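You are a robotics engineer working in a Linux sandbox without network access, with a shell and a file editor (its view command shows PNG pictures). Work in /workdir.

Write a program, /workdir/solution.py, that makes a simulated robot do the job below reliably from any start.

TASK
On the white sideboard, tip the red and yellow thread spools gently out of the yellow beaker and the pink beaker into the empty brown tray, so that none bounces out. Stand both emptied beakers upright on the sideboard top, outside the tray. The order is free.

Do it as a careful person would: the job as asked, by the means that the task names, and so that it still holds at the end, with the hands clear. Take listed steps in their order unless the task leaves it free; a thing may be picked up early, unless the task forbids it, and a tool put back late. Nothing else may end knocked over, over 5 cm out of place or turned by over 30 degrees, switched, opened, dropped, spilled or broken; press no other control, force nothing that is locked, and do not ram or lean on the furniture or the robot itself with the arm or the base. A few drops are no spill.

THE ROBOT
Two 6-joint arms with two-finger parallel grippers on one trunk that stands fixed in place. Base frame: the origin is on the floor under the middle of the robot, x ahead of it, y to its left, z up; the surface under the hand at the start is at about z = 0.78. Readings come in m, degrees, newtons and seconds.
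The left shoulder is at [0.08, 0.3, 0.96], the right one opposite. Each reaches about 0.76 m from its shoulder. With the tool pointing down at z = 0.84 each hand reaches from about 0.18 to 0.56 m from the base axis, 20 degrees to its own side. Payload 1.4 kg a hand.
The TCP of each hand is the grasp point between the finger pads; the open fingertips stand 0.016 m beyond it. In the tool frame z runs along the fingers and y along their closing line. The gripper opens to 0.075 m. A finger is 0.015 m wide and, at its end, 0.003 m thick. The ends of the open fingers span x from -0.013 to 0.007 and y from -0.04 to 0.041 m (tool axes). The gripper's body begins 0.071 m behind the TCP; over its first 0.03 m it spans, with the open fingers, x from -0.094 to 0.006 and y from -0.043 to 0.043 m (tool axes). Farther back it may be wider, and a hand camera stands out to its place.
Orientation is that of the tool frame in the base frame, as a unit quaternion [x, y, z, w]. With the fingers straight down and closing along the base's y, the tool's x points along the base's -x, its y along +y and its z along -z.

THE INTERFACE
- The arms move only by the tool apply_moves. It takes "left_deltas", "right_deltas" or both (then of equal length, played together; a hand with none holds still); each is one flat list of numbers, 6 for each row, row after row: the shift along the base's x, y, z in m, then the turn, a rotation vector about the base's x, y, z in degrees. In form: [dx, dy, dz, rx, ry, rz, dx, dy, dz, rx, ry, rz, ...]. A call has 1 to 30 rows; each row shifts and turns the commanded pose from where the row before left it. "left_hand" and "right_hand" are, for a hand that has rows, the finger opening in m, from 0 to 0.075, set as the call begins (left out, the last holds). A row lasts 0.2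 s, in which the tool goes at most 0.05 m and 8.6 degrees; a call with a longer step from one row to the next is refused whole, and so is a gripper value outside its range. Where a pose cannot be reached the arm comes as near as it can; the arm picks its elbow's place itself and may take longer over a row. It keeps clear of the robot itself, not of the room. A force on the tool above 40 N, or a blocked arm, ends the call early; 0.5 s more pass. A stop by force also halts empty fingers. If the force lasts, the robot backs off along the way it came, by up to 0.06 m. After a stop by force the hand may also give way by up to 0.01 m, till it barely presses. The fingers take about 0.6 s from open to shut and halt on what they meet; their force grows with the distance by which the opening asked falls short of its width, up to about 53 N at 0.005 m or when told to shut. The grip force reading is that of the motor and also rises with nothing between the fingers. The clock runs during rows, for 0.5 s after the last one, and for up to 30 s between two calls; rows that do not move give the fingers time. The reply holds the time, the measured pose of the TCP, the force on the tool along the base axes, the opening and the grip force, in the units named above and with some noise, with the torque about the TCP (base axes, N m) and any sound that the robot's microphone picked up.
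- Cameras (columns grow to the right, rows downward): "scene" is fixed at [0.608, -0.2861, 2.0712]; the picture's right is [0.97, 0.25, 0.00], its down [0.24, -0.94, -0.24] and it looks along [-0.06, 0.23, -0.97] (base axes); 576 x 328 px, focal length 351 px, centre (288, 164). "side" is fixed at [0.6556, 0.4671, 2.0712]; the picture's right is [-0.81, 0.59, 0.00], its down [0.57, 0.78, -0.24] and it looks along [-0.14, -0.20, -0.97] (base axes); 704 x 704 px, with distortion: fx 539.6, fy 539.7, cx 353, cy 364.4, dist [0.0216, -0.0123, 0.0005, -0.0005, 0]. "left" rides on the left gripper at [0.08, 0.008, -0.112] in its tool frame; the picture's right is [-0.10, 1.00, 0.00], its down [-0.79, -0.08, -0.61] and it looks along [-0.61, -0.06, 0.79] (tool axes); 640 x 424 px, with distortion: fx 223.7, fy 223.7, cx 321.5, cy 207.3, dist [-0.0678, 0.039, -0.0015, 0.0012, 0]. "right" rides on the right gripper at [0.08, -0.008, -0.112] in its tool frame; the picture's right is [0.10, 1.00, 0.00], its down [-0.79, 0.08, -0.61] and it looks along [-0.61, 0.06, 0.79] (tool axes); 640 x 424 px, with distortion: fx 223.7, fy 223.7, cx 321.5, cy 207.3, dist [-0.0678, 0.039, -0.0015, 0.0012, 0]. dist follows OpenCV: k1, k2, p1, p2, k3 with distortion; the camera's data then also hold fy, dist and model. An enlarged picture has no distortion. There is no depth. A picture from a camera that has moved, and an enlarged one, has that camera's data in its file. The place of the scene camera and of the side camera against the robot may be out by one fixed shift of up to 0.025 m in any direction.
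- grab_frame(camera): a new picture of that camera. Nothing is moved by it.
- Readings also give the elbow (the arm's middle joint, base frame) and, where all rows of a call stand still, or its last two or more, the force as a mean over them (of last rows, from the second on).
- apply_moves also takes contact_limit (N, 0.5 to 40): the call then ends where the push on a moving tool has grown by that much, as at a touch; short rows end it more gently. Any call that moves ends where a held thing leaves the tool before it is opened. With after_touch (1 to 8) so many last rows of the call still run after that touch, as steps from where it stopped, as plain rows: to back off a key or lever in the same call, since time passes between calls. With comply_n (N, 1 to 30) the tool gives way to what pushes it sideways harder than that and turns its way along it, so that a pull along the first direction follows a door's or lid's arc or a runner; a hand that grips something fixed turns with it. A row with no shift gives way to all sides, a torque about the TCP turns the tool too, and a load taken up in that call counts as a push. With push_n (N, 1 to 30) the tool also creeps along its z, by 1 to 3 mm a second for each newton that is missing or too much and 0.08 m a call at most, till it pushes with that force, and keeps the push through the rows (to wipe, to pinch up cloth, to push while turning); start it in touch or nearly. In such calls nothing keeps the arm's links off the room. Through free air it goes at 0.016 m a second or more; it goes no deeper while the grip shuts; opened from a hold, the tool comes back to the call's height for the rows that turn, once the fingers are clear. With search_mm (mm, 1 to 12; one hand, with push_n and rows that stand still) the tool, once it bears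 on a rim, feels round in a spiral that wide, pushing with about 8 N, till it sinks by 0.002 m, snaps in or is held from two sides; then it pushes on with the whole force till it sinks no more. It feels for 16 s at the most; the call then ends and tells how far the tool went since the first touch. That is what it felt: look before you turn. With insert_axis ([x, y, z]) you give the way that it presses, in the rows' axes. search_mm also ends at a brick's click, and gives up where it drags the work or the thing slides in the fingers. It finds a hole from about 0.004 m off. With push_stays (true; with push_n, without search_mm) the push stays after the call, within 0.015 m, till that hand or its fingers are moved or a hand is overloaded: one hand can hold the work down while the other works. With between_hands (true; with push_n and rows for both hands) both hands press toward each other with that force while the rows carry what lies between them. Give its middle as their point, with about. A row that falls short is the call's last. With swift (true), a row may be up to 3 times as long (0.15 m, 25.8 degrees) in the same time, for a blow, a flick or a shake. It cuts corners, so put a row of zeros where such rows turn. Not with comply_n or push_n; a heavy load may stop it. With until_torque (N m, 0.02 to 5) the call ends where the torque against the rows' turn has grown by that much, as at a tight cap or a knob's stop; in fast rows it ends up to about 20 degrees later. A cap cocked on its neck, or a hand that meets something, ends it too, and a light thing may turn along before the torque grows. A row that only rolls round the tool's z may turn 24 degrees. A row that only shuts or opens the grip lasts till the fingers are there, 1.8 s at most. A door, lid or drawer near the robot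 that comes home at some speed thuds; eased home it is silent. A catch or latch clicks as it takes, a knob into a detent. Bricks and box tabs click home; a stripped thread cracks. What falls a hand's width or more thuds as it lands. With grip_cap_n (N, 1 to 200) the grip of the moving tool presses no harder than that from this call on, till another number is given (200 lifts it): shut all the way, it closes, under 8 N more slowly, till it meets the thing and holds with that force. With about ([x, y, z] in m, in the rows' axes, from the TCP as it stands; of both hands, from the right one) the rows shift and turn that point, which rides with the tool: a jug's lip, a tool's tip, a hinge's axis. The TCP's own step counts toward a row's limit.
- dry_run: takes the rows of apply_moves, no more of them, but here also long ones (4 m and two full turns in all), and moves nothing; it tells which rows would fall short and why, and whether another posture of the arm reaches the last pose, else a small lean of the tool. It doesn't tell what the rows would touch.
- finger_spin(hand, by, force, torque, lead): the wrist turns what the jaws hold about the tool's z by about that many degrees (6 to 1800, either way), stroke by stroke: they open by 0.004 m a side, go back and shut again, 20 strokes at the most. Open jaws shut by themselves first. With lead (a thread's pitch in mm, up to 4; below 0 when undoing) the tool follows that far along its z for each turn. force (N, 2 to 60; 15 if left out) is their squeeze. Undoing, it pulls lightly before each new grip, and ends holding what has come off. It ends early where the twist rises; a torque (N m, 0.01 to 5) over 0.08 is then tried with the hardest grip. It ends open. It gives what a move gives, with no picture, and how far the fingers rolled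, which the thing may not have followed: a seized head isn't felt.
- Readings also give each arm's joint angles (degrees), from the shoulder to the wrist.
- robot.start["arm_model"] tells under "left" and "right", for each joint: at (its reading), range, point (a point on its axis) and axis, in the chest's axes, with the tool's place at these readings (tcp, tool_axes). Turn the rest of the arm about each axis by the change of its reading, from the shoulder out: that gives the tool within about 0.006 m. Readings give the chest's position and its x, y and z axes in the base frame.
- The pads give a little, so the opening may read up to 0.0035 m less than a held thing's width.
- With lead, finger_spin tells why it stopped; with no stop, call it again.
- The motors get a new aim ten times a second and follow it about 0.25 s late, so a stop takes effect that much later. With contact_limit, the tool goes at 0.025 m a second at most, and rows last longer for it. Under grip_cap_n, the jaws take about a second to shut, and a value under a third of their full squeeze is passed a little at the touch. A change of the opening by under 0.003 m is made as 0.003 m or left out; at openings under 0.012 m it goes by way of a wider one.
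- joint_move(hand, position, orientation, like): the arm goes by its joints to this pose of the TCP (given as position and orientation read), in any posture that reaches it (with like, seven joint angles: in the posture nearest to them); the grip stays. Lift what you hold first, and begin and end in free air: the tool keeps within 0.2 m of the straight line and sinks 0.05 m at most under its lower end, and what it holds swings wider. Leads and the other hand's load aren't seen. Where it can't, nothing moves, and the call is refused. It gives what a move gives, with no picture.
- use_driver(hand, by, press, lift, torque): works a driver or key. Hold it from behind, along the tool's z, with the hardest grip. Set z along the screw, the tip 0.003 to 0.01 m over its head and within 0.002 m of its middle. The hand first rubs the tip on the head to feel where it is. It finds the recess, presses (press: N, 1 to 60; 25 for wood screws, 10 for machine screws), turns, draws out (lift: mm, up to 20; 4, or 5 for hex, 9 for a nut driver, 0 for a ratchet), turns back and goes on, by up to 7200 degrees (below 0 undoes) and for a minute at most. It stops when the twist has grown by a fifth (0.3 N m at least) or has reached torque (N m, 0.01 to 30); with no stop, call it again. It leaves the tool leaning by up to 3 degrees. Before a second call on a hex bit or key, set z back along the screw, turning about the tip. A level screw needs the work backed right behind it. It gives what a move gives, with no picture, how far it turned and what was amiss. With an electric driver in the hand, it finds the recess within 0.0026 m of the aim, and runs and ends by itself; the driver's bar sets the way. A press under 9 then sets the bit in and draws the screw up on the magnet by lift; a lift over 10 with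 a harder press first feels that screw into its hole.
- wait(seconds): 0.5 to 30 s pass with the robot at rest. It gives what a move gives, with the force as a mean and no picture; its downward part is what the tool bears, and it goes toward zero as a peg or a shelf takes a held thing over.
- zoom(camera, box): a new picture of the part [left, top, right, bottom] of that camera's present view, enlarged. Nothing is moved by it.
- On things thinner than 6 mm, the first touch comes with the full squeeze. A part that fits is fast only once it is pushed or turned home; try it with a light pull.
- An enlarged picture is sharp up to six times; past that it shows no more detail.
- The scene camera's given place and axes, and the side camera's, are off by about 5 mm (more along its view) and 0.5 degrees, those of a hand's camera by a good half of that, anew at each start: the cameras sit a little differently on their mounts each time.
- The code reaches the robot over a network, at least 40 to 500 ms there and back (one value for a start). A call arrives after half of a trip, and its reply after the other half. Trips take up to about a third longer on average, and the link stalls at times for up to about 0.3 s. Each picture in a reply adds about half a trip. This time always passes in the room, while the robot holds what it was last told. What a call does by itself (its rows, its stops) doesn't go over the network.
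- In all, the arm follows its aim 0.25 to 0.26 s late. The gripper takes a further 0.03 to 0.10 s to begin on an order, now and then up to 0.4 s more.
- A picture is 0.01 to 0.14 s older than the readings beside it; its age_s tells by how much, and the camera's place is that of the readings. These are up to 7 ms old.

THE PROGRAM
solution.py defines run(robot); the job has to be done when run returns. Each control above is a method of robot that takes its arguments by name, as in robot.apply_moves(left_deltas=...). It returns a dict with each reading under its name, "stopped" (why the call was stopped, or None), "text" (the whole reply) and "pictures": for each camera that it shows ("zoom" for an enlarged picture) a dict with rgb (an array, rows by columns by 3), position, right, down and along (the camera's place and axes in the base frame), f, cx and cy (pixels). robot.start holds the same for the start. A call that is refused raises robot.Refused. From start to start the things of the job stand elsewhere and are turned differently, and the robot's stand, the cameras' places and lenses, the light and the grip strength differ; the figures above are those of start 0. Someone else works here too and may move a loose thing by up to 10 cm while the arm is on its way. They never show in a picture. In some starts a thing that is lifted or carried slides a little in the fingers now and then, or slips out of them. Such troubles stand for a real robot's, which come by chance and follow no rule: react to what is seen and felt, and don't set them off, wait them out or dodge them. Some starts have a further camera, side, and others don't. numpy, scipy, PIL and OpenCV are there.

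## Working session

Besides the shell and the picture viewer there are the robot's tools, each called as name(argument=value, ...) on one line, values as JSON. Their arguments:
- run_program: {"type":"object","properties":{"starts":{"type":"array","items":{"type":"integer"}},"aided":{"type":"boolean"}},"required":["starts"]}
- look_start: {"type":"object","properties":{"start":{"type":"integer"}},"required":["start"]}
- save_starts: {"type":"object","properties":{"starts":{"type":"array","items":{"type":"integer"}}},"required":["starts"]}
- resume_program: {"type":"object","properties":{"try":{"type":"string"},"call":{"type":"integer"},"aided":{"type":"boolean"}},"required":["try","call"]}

Start 0 reads:
clock: 0.0
left_position: [0.3973, 0.2977, 0.8853]
left_orientation: [0.005, 1.0, -0.004, 0.001]
left_force: [0.6, -0.4, -0.8]
left_moment: [0.0, 0.01, -0.04]
left_width: 0.0751
left_gripper_force: 0.0
left_joint angles: [0.2, 26.7, 0.0, 93.2, 60.0, 89.6, -0.3]
left_elbow: [0.1991, 0.2989, 1.1961]
right_position: [0.3978, -0.2977, 0.8845]
right_orientation: [-0.004, 1.0, 0.003, 0.002]
right_force: [0.0, 0.6, 0.0]
right_moment: [0.04, 0.0, 0.0]
right_width: 0.0751
right_gripper_force: 0.1
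right_joint angles: [0.3, 26.8, 0.0, 93.2, 59.8, 89.6, -0.3]
right_elbow: [0.1991, -0.2991, 1.1959]
chest position: [-0.0, -0.0001, 0.96]
chest axes: [[1.0, 0.0, 0.0], [0.0, 1.0, 0.0], [0.0, 0.0, 1.0]]
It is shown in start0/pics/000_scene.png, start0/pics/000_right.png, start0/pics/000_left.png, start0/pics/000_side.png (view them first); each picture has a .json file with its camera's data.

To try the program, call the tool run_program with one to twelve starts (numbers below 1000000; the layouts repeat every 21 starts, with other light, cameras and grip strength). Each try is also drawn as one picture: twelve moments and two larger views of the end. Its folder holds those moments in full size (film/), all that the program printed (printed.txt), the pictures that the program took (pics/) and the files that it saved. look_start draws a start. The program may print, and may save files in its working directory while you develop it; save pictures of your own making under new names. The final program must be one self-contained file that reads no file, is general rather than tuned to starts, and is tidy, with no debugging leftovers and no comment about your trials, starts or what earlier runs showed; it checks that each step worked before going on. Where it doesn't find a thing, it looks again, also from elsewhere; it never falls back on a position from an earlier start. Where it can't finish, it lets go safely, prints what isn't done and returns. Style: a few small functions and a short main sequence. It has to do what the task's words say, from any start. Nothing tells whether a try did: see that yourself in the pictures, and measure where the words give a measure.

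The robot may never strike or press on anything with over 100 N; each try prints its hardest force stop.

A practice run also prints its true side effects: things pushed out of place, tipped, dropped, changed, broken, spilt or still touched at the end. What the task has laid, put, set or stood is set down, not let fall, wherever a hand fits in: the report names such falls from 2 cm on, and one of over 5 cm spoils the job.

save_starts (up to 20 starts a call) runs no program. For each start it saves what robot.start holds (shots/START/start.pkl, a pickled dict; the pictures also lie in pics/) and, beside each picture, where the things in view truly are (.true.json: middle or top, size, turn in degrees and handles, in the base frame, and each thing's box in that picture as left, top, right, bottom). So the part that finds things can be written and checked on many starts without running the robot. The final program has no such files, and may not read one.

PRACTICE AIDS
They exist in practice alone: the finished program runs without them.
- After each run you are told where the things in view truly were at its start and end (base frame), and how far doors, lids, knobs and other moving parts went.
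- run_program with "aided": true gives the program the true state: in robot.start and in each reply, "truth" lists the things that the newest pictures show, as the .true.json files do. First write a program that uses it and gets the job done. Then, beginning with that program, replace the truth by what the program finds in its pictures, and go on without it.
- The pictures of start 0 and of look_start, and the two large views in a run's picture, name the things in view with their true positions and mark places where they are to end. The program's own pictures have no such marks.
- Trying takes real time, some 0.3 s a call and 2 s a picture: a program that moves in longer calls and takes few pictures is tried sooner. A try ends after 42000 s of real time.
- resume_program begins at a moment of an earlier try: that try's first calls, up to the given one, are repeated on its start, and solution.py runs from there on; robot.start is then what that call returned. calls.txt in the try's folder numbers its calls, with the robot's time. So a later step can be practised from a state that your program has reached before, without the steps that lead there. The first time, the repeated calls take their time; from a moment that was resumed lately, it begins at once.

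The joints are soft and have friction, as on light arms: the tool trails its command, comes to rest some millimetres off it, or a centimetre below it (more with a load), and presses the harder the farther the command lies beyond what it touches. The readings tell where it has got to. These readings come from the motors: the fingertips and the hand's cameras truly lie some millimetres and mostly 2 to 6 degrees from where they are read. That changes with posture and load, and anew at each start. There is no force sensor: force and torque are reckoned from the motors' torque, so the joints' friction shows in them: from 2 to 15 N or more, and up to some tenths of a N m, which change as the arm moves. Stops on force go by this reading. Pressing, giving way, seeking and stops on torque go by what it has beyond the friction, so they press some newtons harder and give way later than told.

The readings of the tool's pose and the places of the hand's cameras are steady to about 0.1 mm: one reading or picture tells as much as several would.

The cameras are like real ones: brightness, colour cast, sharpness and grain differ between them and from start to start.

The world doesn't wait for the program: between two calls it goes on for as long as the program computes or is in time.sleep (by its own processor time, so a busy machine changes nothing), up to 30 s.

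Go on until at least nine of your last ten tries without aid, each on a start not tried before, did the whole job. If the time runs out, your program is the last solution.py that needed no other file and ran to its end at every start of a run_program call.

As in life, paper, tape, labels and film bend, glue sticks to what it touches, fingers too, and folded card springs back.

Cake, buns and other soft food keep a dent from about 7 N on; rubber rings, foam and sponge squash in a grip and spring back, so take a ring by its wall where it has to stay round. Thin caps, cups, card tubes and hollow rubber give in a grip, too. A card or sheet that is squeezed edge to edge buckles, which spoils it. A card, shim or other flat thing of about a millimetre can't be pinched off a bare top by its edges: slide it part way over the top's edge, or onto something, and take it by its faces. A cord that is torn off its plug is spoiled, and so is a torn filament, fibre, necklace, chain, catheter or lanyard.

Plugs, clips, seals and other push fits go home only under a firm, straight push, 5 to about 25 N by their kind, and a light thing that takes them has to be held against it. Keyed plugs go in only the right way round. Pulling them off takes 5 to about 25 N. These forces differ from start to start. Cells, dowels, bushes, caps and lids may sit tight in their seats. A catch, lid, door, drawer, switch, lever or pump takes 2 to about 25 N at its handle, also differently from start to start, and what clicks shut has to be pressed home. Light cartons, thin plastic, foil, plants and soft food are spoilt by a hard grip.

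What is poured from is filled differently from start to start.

```bash
cd /workdir && ls -laR . | head -50 && cat start0/pics/*.json; nproc; python3 -c "import cv2, scipy, numpy; print(cv2.__version__, scipy.__version__, numpy.__version__)"
```

```text
.:
total 16
drwxr-xr-x  4 agent agent 4096 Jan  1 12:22 .
drwxr-xr-x 22 root  root  4096 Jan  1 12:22 ..
drwxr-xr-x  2 agent agent 4096 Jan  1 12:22 pics
drwxr-xr-x  3 agent agent 4096 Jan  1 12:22 start0

./pics:
total 8
drwxr-xr-x 2 agent agent 4096 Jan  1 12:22 .
drwxr-xr-x 4 agent agent 4096 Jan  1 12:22 ..

./start0:
total 12
drwxr-xr-x 3 agent agent 4096 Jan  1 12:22 .
drwxr-xr-x 4 agent agent 4096 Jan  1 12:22 ..
drwxr-xr-x 2 agent agent 4096 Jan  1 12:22 pics

./start0/pics:
total 1652
drwxr-xr-x 2 agent agent   4096 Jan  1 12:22 .
drwxr-xr-x 3 agent agent   4096 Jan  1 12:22 ..
-rw-r--r-- 1 agent agent    277 Jan  1  1970 000_left.json
-rw-r--r-- 1 agent agent 349372 Jan  1  1970 000_left.png
-rw-r--r-- 1 agent agent    275 Jan  1  1970 000_right.json
-rw-r--r-- 1 agent agent 327749 Jan  1  1970 000_right.png
-rw-r--r-- 1 agent agent    196 Jan  1  1970 000_scene.json
-rw-r--r-- 1 agent agent 310897 Jan  1  1970 000_scene.png
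-rw-r--r-- 1 agent agent    276 Jan  1  1970 000_side.json
-rw-r--r-- 1 agent agent 668309 Jan  1  1970 000_side.png
{"position": [0.3165, 0.3067, 0.9973], "right": [0.1073, 0.9942, -0.0062], "down": [0.7844, -0.0809, 0.615], "along": [0.6109, -0.0709, -0.7885], "f": 223.7, "cx": 321.5, "cy": 207.3, "fy": 223.7, "dist": [-0.0678, 0.039, -0.0015, 0.0012, 0], "model": "radial", "age_s": 0.048}{"position": [0.3163, -0.3068, 0.9971], "right": [-0.107, 0.9943, 0.006], "down": [0.7837, 0.0806, 0.6159], "along": [0.6119, 0.0706, -0.7878], "f": 223.7, "cx": 321.5, "cy": 207.3, "fy": 223.7, "dist": [-0.0678, 0.039, -0.0015, 0.0012, 0], "model": "radial", "age_s": 0.046}{"position": [0.608, -0.2861, 2.0712], "right": [0.9687, 0.2483, 0.0], "down": [0.241, -0.9403, -0.2402], "along": [-0.0596, 0.2326, -0.9707], "f": 351.1, "cx": 288.0, "cy": 164.0, "age_s": 0.093}{"position": [0.6556, 0.4671, 2.0712], "right": [-0.808, 0.5892, 0.0], "down": [0.5714, 0.7837, -0.2436], "along": [-0.1435, -0.1968, -0.9699], "f": 539.6, "cx": 353.0, "cy": 364.4, "fy": 539.7, "dist": [0.0216, -0.0123, 0.0005, -0.0005, 0], "model": "radial", "age_s": 0.052}2
4.12.0 1.16.1 2.3.5
```

View /workdir/start0/pics/000_scene.png

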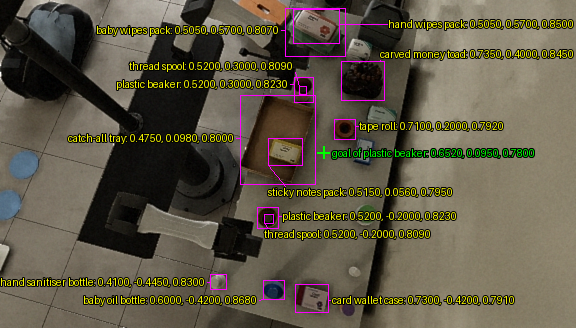

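View /workdir/start0/pics/000_side.png

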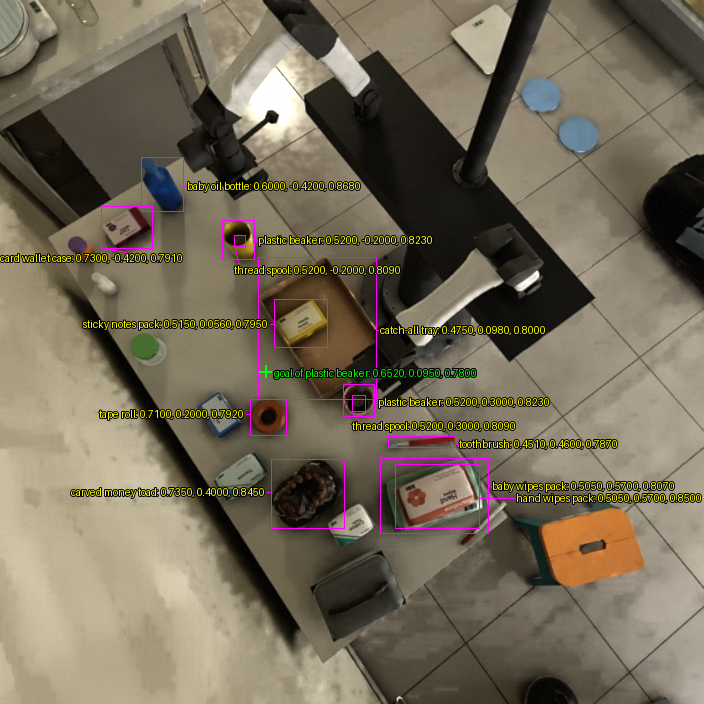

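View /workdir/start0/pics/000_left.png

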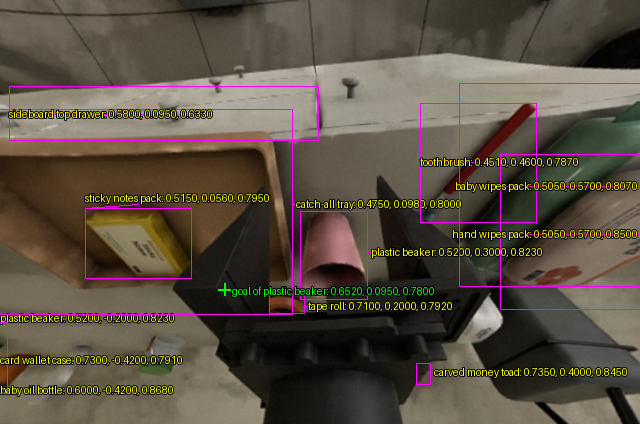

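View /workdir/start0/pics/000_right.png

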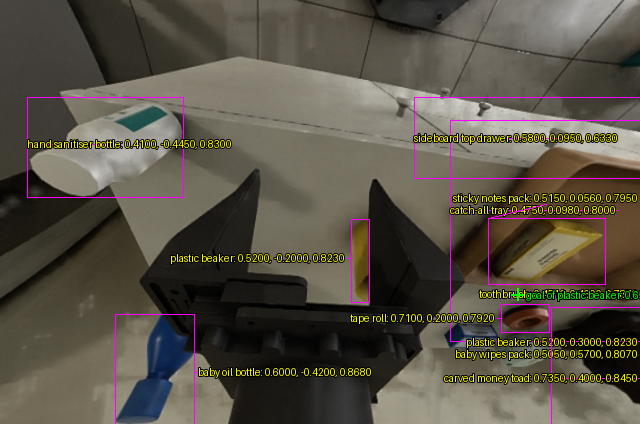

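save_starts(starts=[0,1,2,3,4,5,6,7,8,9,10,11,12,13,14,15,16,17,18,19])

```text
shots/0: start.pkl, pics/000_scene.true.json, pics/000_right.true.json, pics/000_left.true.json, pics/000_side.true.json
shots/1: start.pkl, pics/000_scene.true.json, pics/000_right.true.json, pics/000_left.true.json, pics/000_side.true.json
shots/2: start.pkl, pics/000_scene.true.json, pics/000_right.true.json, pics/000_left.true.json, pics/000_side.true.json
shots/3: start.pkl, pics/000_scene.true.json, pics/000_right.true.json, pics/000_left.true.json, pics/000_side.true.json
shots/4: start.pkl, pics/000_scene.true.json, pics/000_right.true.json, pics/000_left.true.json, pics/000_side.true.json
shots/5: start.pkl, pics/000_scene.true.json, pics/000_right.true.json, pics/000_left.true.json, pics/000_side.true.json
shots/6: start.pkl, pics/000_scene.true.json, pics/000_right.true.json, pics/000_left.true.json, pics/000_side.true.json
shots/7: start.pkl, pics/000_scene.true.json, pics/000_right.true.json, pics/000_left.true.json, pics/000_side.true.json
shots/8: start.pkl, pics/000_scene.true.json, pics/000_right.true.json, pics/000_left.true.json, pics/000_side.true.json
shots/9: start.pkl, pics/000_scene.true.json, pics/000_right.true.json, pics/000_left.true.json, pics/000_side.true.json
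shots/10: start.pkl, pics/000_scene.true.json, pics/000_right.true.json, pics/000_left.true.json, pics/000_side.true.json
shots/11: start.pkl, pics/000_scene.true.json, pics/000_right.true.json, pics/000_left.true.json, pics/000_side.true.json
shots/12: start.pkl, pics/000_scene.true.json, pics/000_right.true.json, pics/000_left.true.json, pics/000_side.true.json
shots/13: start.pkl, pics/000_scene.true.json, pics/000_right.true.json, pics/000_left.true.json, pics/000_side.true.json
shots/14: start.pkl, pics/000_scene.true.json, pics/000_right.true.json, pics/000_left.true.json, pics/000_side.true.json
shots/15: start.pkl, pics/000_scene.true.json, pics/000_right.true.json, pics/000_left.true.json, pics/000_side.true.json
shots/16: start.pkl, pics/000_scene.true.json, pics/000_right.true.json, pics/000_left.true.json, pics/000_side.true.json
shots/17: start.pkl, pics/000_scene.true.json, pics/000_right.true.json, pics/000_left.true.json, pics/000_side.true.json
shots/18: start.pkl, pics/000_scene.true.json, pics/000_right.true.json, pics/000_left.true.json, pics/000_side.true.json
shots/19: start.pkl, pics/000_scene.true.json, pics/000_right.true.json, pics/000_left.true.json, pics/000_side.true.json
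```

```bash
cd /workdir && ls shots/0 shots/0/pics && cat shots/0/pics/000_scene.true.json && python3 -c "
import pickle
s=pickle.load(open('shots/0/start.pkl','rb'))
for k,v in s.items():
    if k=='pictures':
        for c,p in v.items(): print(c,{a:(b.shape if a=='rgb' else b) for a,b in p.items()})
    else: print(k,repr(v))
"
```

```text
shots/0:
pics
start.pkl

shots/0/pics:
000_left.json
000_left.png
000_left.true.json
000_right.json
000_right.png
000_right.true.json
000_scene.json
000_scene.png
000_scene.true.json
000_side.json
000_side.png
000_side.true.json
{"time_s": 0.0, "things": [{"name": "plastic beaker", "centre": [0.52, -0.2, 0.823], "size": [0.07, 0.067, 0.085], "yaw": 0.0, "tilt": 0, "foot_top_z": [0.78, 0.865], "box": [257, 207, 278, 228]}, {"name": "catch-all tray", "centre": [0.475, 0.098, 0.8], "size": [0.3, 0.2, 0.04], "yaw": -93.0, "tilt": 0, "foot_top_z": [0.78, 0.82], "box": [240, 95, 315, 184]}, {"name": "thread spool", "centre": [0.52, -0.2, 0.809], "size": [0.028, 0.028, 0.05], "yaw": 0.0, "tilt": 0, "foot_top_z": [0.784, 0.834], "box": [264, 214, 273, 223]}, {"name": "sideboard top", "top": [0.652, 0.095, 0.78], "size": [1.19, 0.475], "yaw": -90.0}, {"name": "plastic beaker", "centre": [0.52, 0.3, 0.823], "size": [0.07, 0.067, 0.085], "yaw": 0.0, "tilt": 0, "foot_top_z": [0.78, 0.865], "box": [294, 77, 313, 102]}, {"name": "thread spool", "centre": [0.52, 0.3, 0.809], "size": [0.028, 0.028, 0.05], "yaw": 0.0, "tilt": 0, "foot_top_z": [0.784, 0.834], "box": [299, 86, 306, 94]}, {"name": "hand sanitiser bottle", "centre": [0.41, -0.445, 0.83], "size": [0.042, 0.042, 0.1], "yaw": -60.0, "tilt": 0, "foot_top_z": [0.78, 0.88], "box": [210, 274, 226, 289]}, {"name": "toothbrush", "centre": [0.451, 0.46, 0.787], "size": [0.16, 0.013, 0.015], "yaw":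 -30.0, "tilt": 0, "foot_top_z": [0.78, 0.795]}, {"name": "baby oil bottle", "centre": [0.6, -0.42, 0.868], "size": [0.066, 0.046, 0.175], "yaw": 0.0, "tilt": 0, "foot_top_z": [0.78, 0.955], "box": [263, 280, 284, 299]}, {"name": "sticky notes pack", "centre": [0.515, 0.056, 0.795], "size": [0.11, 0.07, 0.022], "yaw": -3.0, "tilt": 0, "foot_top_z": [0.784, 0.806], "box": [268, 138, 302, 165]}, {"name": "hand wipes pack", "centre": [0.505, 0.57, 0.85], "size": [0.147, 0.088, 0.03], "yaw": -15.0, "tilt": 0, "foot_top_z": [0.835, 0.865], "box": [293, 9, 339, 43]}, {"name": "baby wipes pack", "centre": [0.505, 0.57, 0.807], "size": [0.196, 0.118, 0.055], "yaw": 160.0, "tilt": 0, "foot_top_z": [0.78, 0.835], "box": [285, 8, 345, 56]}, {"name": "tape roll", "centre": [0.71, 0.2, 0.792], "size": [0.095, 0.095, 0.034], "yaw": 0.0, "tilt": 0, "foot_top_z": [0.775, 0.809], "box": [334, 119, 355, 139]}, {"name": "carved money toad", "centre": [0.735, 0.4, 0.845], "size": [0.157, 0.108, 0.129], "yaw": 0.0, "tilt": 0, "foot_top_z": [0.78, 0.909], "box": [341, 61, 384, 100]}, {"name": "card wallet case", "centre": [0.73, -0.42, 0.791], "size": [0.1, 0.065, 0.022], "yaw": 0.0, "tilt": 0, "foot_top_z": [0.78, 0.802], "box": [295, 284, 328, 312]}, {"name": "sideboard top drawer", "centre": [0.58, 0.095, 0.633], "handles": [[0.373, 0.095, 0.667]], "moves": "slides", "axis": [-1.0, 0.0, 0.0], "now": 0.0, "shut_open": [0.0, 0.363]}]}stopped None
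text 'clock: 0.0\nleft_position: [0.3973, 0.2977, 0.8853]\nleft_orientation: [0.005, 1.0, -0.004, 0.001]\nleft_force: [0.6, -0.4, -0.8]\nleft_moment: [0.0, 0.01, -0.04]\nleft_width: 0.0751\nleft_gripper_force: 0.0\nleft_joint angles: [0.2, 26.7, 0.0, 93.2, 60.0, 89.6, -0.3]\nleft_elbow: [0.1991, 0.2989, 1.1961]\nright_position: [0.3978, -0.2977, 0.8845]\nright_orientation: [-0.004, 1.0, 0.003, 0.002]\nright_force: [0.0, 0.6, 0.0]\nright_moment: [0.04, 0.0, 0.0]\nright_width: 0.0751\nright_gripper_force: 0.1\nright_joint angles: [0.3, 26.8, 0.0, 93.2, 59.8, 89.6, -0.3]\nright_elbow: [0.1991, -0.2991, 1.1959]\nchest position: [-0.0, -0.0001, 0.96]\nchest axes: [[1.0, 0.0, 0.0], [0.0, 1.0, 0.0], [0.0, 0.0, 1.0]]'
clock 0.0
left_position [0.3973, 0.2977, 0.8853]
left_orientation [0.005, 1.0, -0.004, 0.001]
left_force [0.6, -0.4, -0.8]
left_moment [0.0, 0.01, -0.04]
left_width 0.0751
left_gripper_force 0.0
left_joint angles [0.2, 26.7, 0.0, 93.2, 60.0, 89.6, -0.3]
left_elbow [0.1991, 0.2989, 1.1961]
right_position [0.3978, -0.2977, 0.8845]
right_orientation [-0.004, 1.0, 0.003, 0.002]
right_force [0.0, 0.6, 0.0]
right_moment [0.04, 0.0, 0.0]
right_width 0.0751
right_gripper_force 0.1
right_joint angles [0.3, 26.8, 0.0, 93.2, 59.8, 89.6, -0.3]
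right_elbow [0.1991, -0.2991, 1.1959]
chest position [-0.0, -0.0001, 0.96]
chest axes [[1.0, 0.0, 0.0], [0.0, 1.0, 0.0], [0.0, 0.0, 1.0]]
scene {'position': array([ 0.608 , -0.2861,  2.0712]), 'right': array([0.9687, 0.2483, 0.    ]), 'down': array([ 0.241 , -0.9403, -0.2402]), 'along': array([-0.0596,  0.2326, -0.9707]), 'f': 351.1, 'cx': 288.0, 'cy': 164.0, 'age_s': 0.093, 'rgb': (328, 576, 3)}
right {'position': array([ 0.3163, -0.3068,  0.9971]), 'right': array([-0.107 ,  0.9943,  0.006 ]), 'down': array([0.7837, 0.0806, 0.6159]), 'along': array([ 0.6119,  0.0706, -0.7878]), 'f': 223.7, 'cx': 321.5, 'cy': 207.3, 'fy': 223.7, 'dist': array([-0.0678,  0.039 , -0.0015,  0.0012,  0.    ]), 'model': 'radial', 'age_s': 0.046, 'rgb': (424, 640, 3)}
left {'position': array([0.3165, 0.3067, 0.9973]), 'right': array([ 0.1073,  0.9942, -0.0062]), 'down': array([ 0.7844, -0.0809,  0.615 ]), 'along': array([ 0.6109, -0.0709, -0.7885]), 'f': 223.7, 'cx': 321.5, 'cy': 207.3, 'fy': 223.7, 'dist': array([-0.0678,  0.039 , -0.0015,  0.0012,  0.    ]), 'model': 'radial', 'age_s': 0.048, 'rgb': (424, 640, 3)}
side {'position': array([0.6556, 0.4671, 2.0712]), 'right': array([-0.808 ,  0.5892,  0.    ]), 'down': array([ 0.5714,  0.7837, -0.2436]), 'along': array([-0.1435, -0.1968, -0.9699]), 'f': 539.6, 'cx': 353.0, 'cy': 364.4, 'fy': 539.7, 'dist': array([ 0.0216, -0.0123,  0.0005, -0.0005,  0.    ]), 'model': 'radial', 'age_s': 0.052, 'rgb': (704, 704, 3)}
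arm_model {'left': {'at': [0.25, 26.68, 0.0, 93.21, 60.0, 89.63, -0.32], 'range': [[-148.0, 173.0], [-88.0, 118.0], [0.0, 0.0], [2.0, 175.0], [-88.0, 88.0], [2.0, 178.0], [-118.0, 118.0]], 'point': [[0.06, 0.3, -0.0409], [0.08, 0.2999, 0.0], [0.08, 0.2999, 0.0], [0.1986, 0.2994, 0.2359], [0.4409, 0.2983, 0.1658], [0.4805, 0.2982, 0.0919], [0.441, 0.2981, 0.0565]], 'axis': [[0.0, 0.0, -1.0], [0.0043, 1.0, 0.0], [0.0, 0.0, 0.0], [0.0043, 1.0, 0.0], [0.0043, 1.0, 0.0], [1.0, -0.0043, 0.0018], [-0.0017, 0.0064, 1.0]], 'slides': [False, False, False, False, False, False, False], 'tcp': [0.3973, 0.2977, -0.0746], 'tool_axes': [[-1.0, 0.0099, -0.0018], [0.0099, 0.9999, -0.0064], [0.0017, -0.0064, -1.0]]}, 'right': {'at': [0.25, 26.81, 0.0, 93.24, 59.76, 89.63, -0.29], 'range': [[-148.0, 173.0], [-88.0, 118.0], [0.0, 0.0], [2.0, 175.0], [-88.0, 88.0], [2.0, 178.0], [-118.0, 118.0]], 'point': [[0.06, -0.3, -0.0409], [0.08, -0.2999, 0.0], [0.08, -0.2999, 0.0], [0.1991, -0.2994, 0.2356], [0.4412, -0.2983, 0.1648], [0.4809, -0.2982, 0.091], [0.4415, -0.2981, 0.0555]], 'axis': [[0.0, 0.0, 1.0], [-0.0044, 1.0, 0.0], [0.0, 0.0, 0.0], [-0.0044, 1.0, 0.0], [-0.0044, 1.0, 0.0], [-1.0, -0.0044, -0.0032], [0.0032, 0.0066, -1.0]], 'slides': [False, False, False, False, False, False, False], 'tcp': [0.398, -0.2977, -0.0756], 'tool_axes': [[-1.0, -0.0094, -0.0032], [-0.0094, 0.9999, 0.0065], [0.0032, 0.0066, -1.0]]}}
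```

save_starts(starts=[20,21,22,23,24,25,26,27,28,29,30,31,32,33,34,35,36,37,38,39])

```text
shots/20: start.pkl, pics/000_scene.true.json, pics/000_right.true.json, pics/000_left.true.json, pics/000_side.true.json
shots/21: start.pkl, pics/000_scene.true.json, pics/000_right.true.json, pics/000_left.true.json, pics/000_side.true.json
shots/22: start.pkl, pics/000_scene.true.json, pics/000_right.true.json, pics/000_left.true.json, pics/000_side.true.json
shots/23: start.pkl, pics/000_scene.true.json, pics/000_right.true.json, pics/000_left.true.json, pics/000_side.true.json
shots/24: start.pkl, pics/000_scene.true.json, pics/000_right.true.json, pics/000_left.true.json, pics/000_side.true.json
shots/25: start.pkl, pics/000_scene.true.json, pics/000_right.true.json, pics/000_left.true.json, pics/000_side.true.json
shots/26: start.pkl, pics/000_scene.true.json, pics/000_right.true.json, pics/000_left.true.json, pics/000_side.true.json
shots/27: start.pkl, pics/000_scene.true.json, pics/000_right.true.json, pics/000_left.true.json, pics/000_side.true.json
shots/28: start.pkl, pics/000_scene.true.json, pics/000_right.true.json, pics/000_left.true.json, pics/000_side.true.json
shots/29: start.pkl, pics/000_scene.true.json, pics/000_right.true.json, pics/000_left.true.json, pics/000_side.true.json
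shots/30: start.pkl, pics/000_scene.true.json, pics/000_right.true.json, pics/000_left.true.json, pics/000_side.true.json
shots/31: start.pkl, pics/000_scene.true.json, pics/000_right.true.json, pics/000_left.true.json, pics/000_side.true.json
shots/32: start.pkl, pics/000_scene.true.json, pics/000_right.true.json, pics/000_left.true.json, pics/000_side.true.json
shots/33: start.pkl, pics/000_scene.true.json, pics/000_right.true.json, pics/000_left.true.json, pics/000_side.true.json
shots/34: start.pkl, pics/000_scene.true.json, pics/000_right.true.json, pics/000_left.true.json, pics/000_side.true.json
shots/35: start.pkl, pics/000_scene.true.json, pics/000_right.true.json, pics/000_left.true.json, pics/000_side.true.json
shots/36: start.pkl, pics/000_scene.true.json, pics/000_right.true.json, pics/000_left.true.json, pics/000_side.true.json
shots/37: start.pkl, pics/000_scene.true.json, pics/000_right.true.json, pics/000_left.true.json, pics/000_side.true.json
shots/38: start.pkl, pics/000_scene.true.json, pics/000_right.true.json, pics/000_left.true.json, pics/000_side.true.json
shots/39: start.pkl, pics/000_scene.true.json, pics/000_right.true.json, pics/000_left.true.json, pics/000_side.true.json
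```

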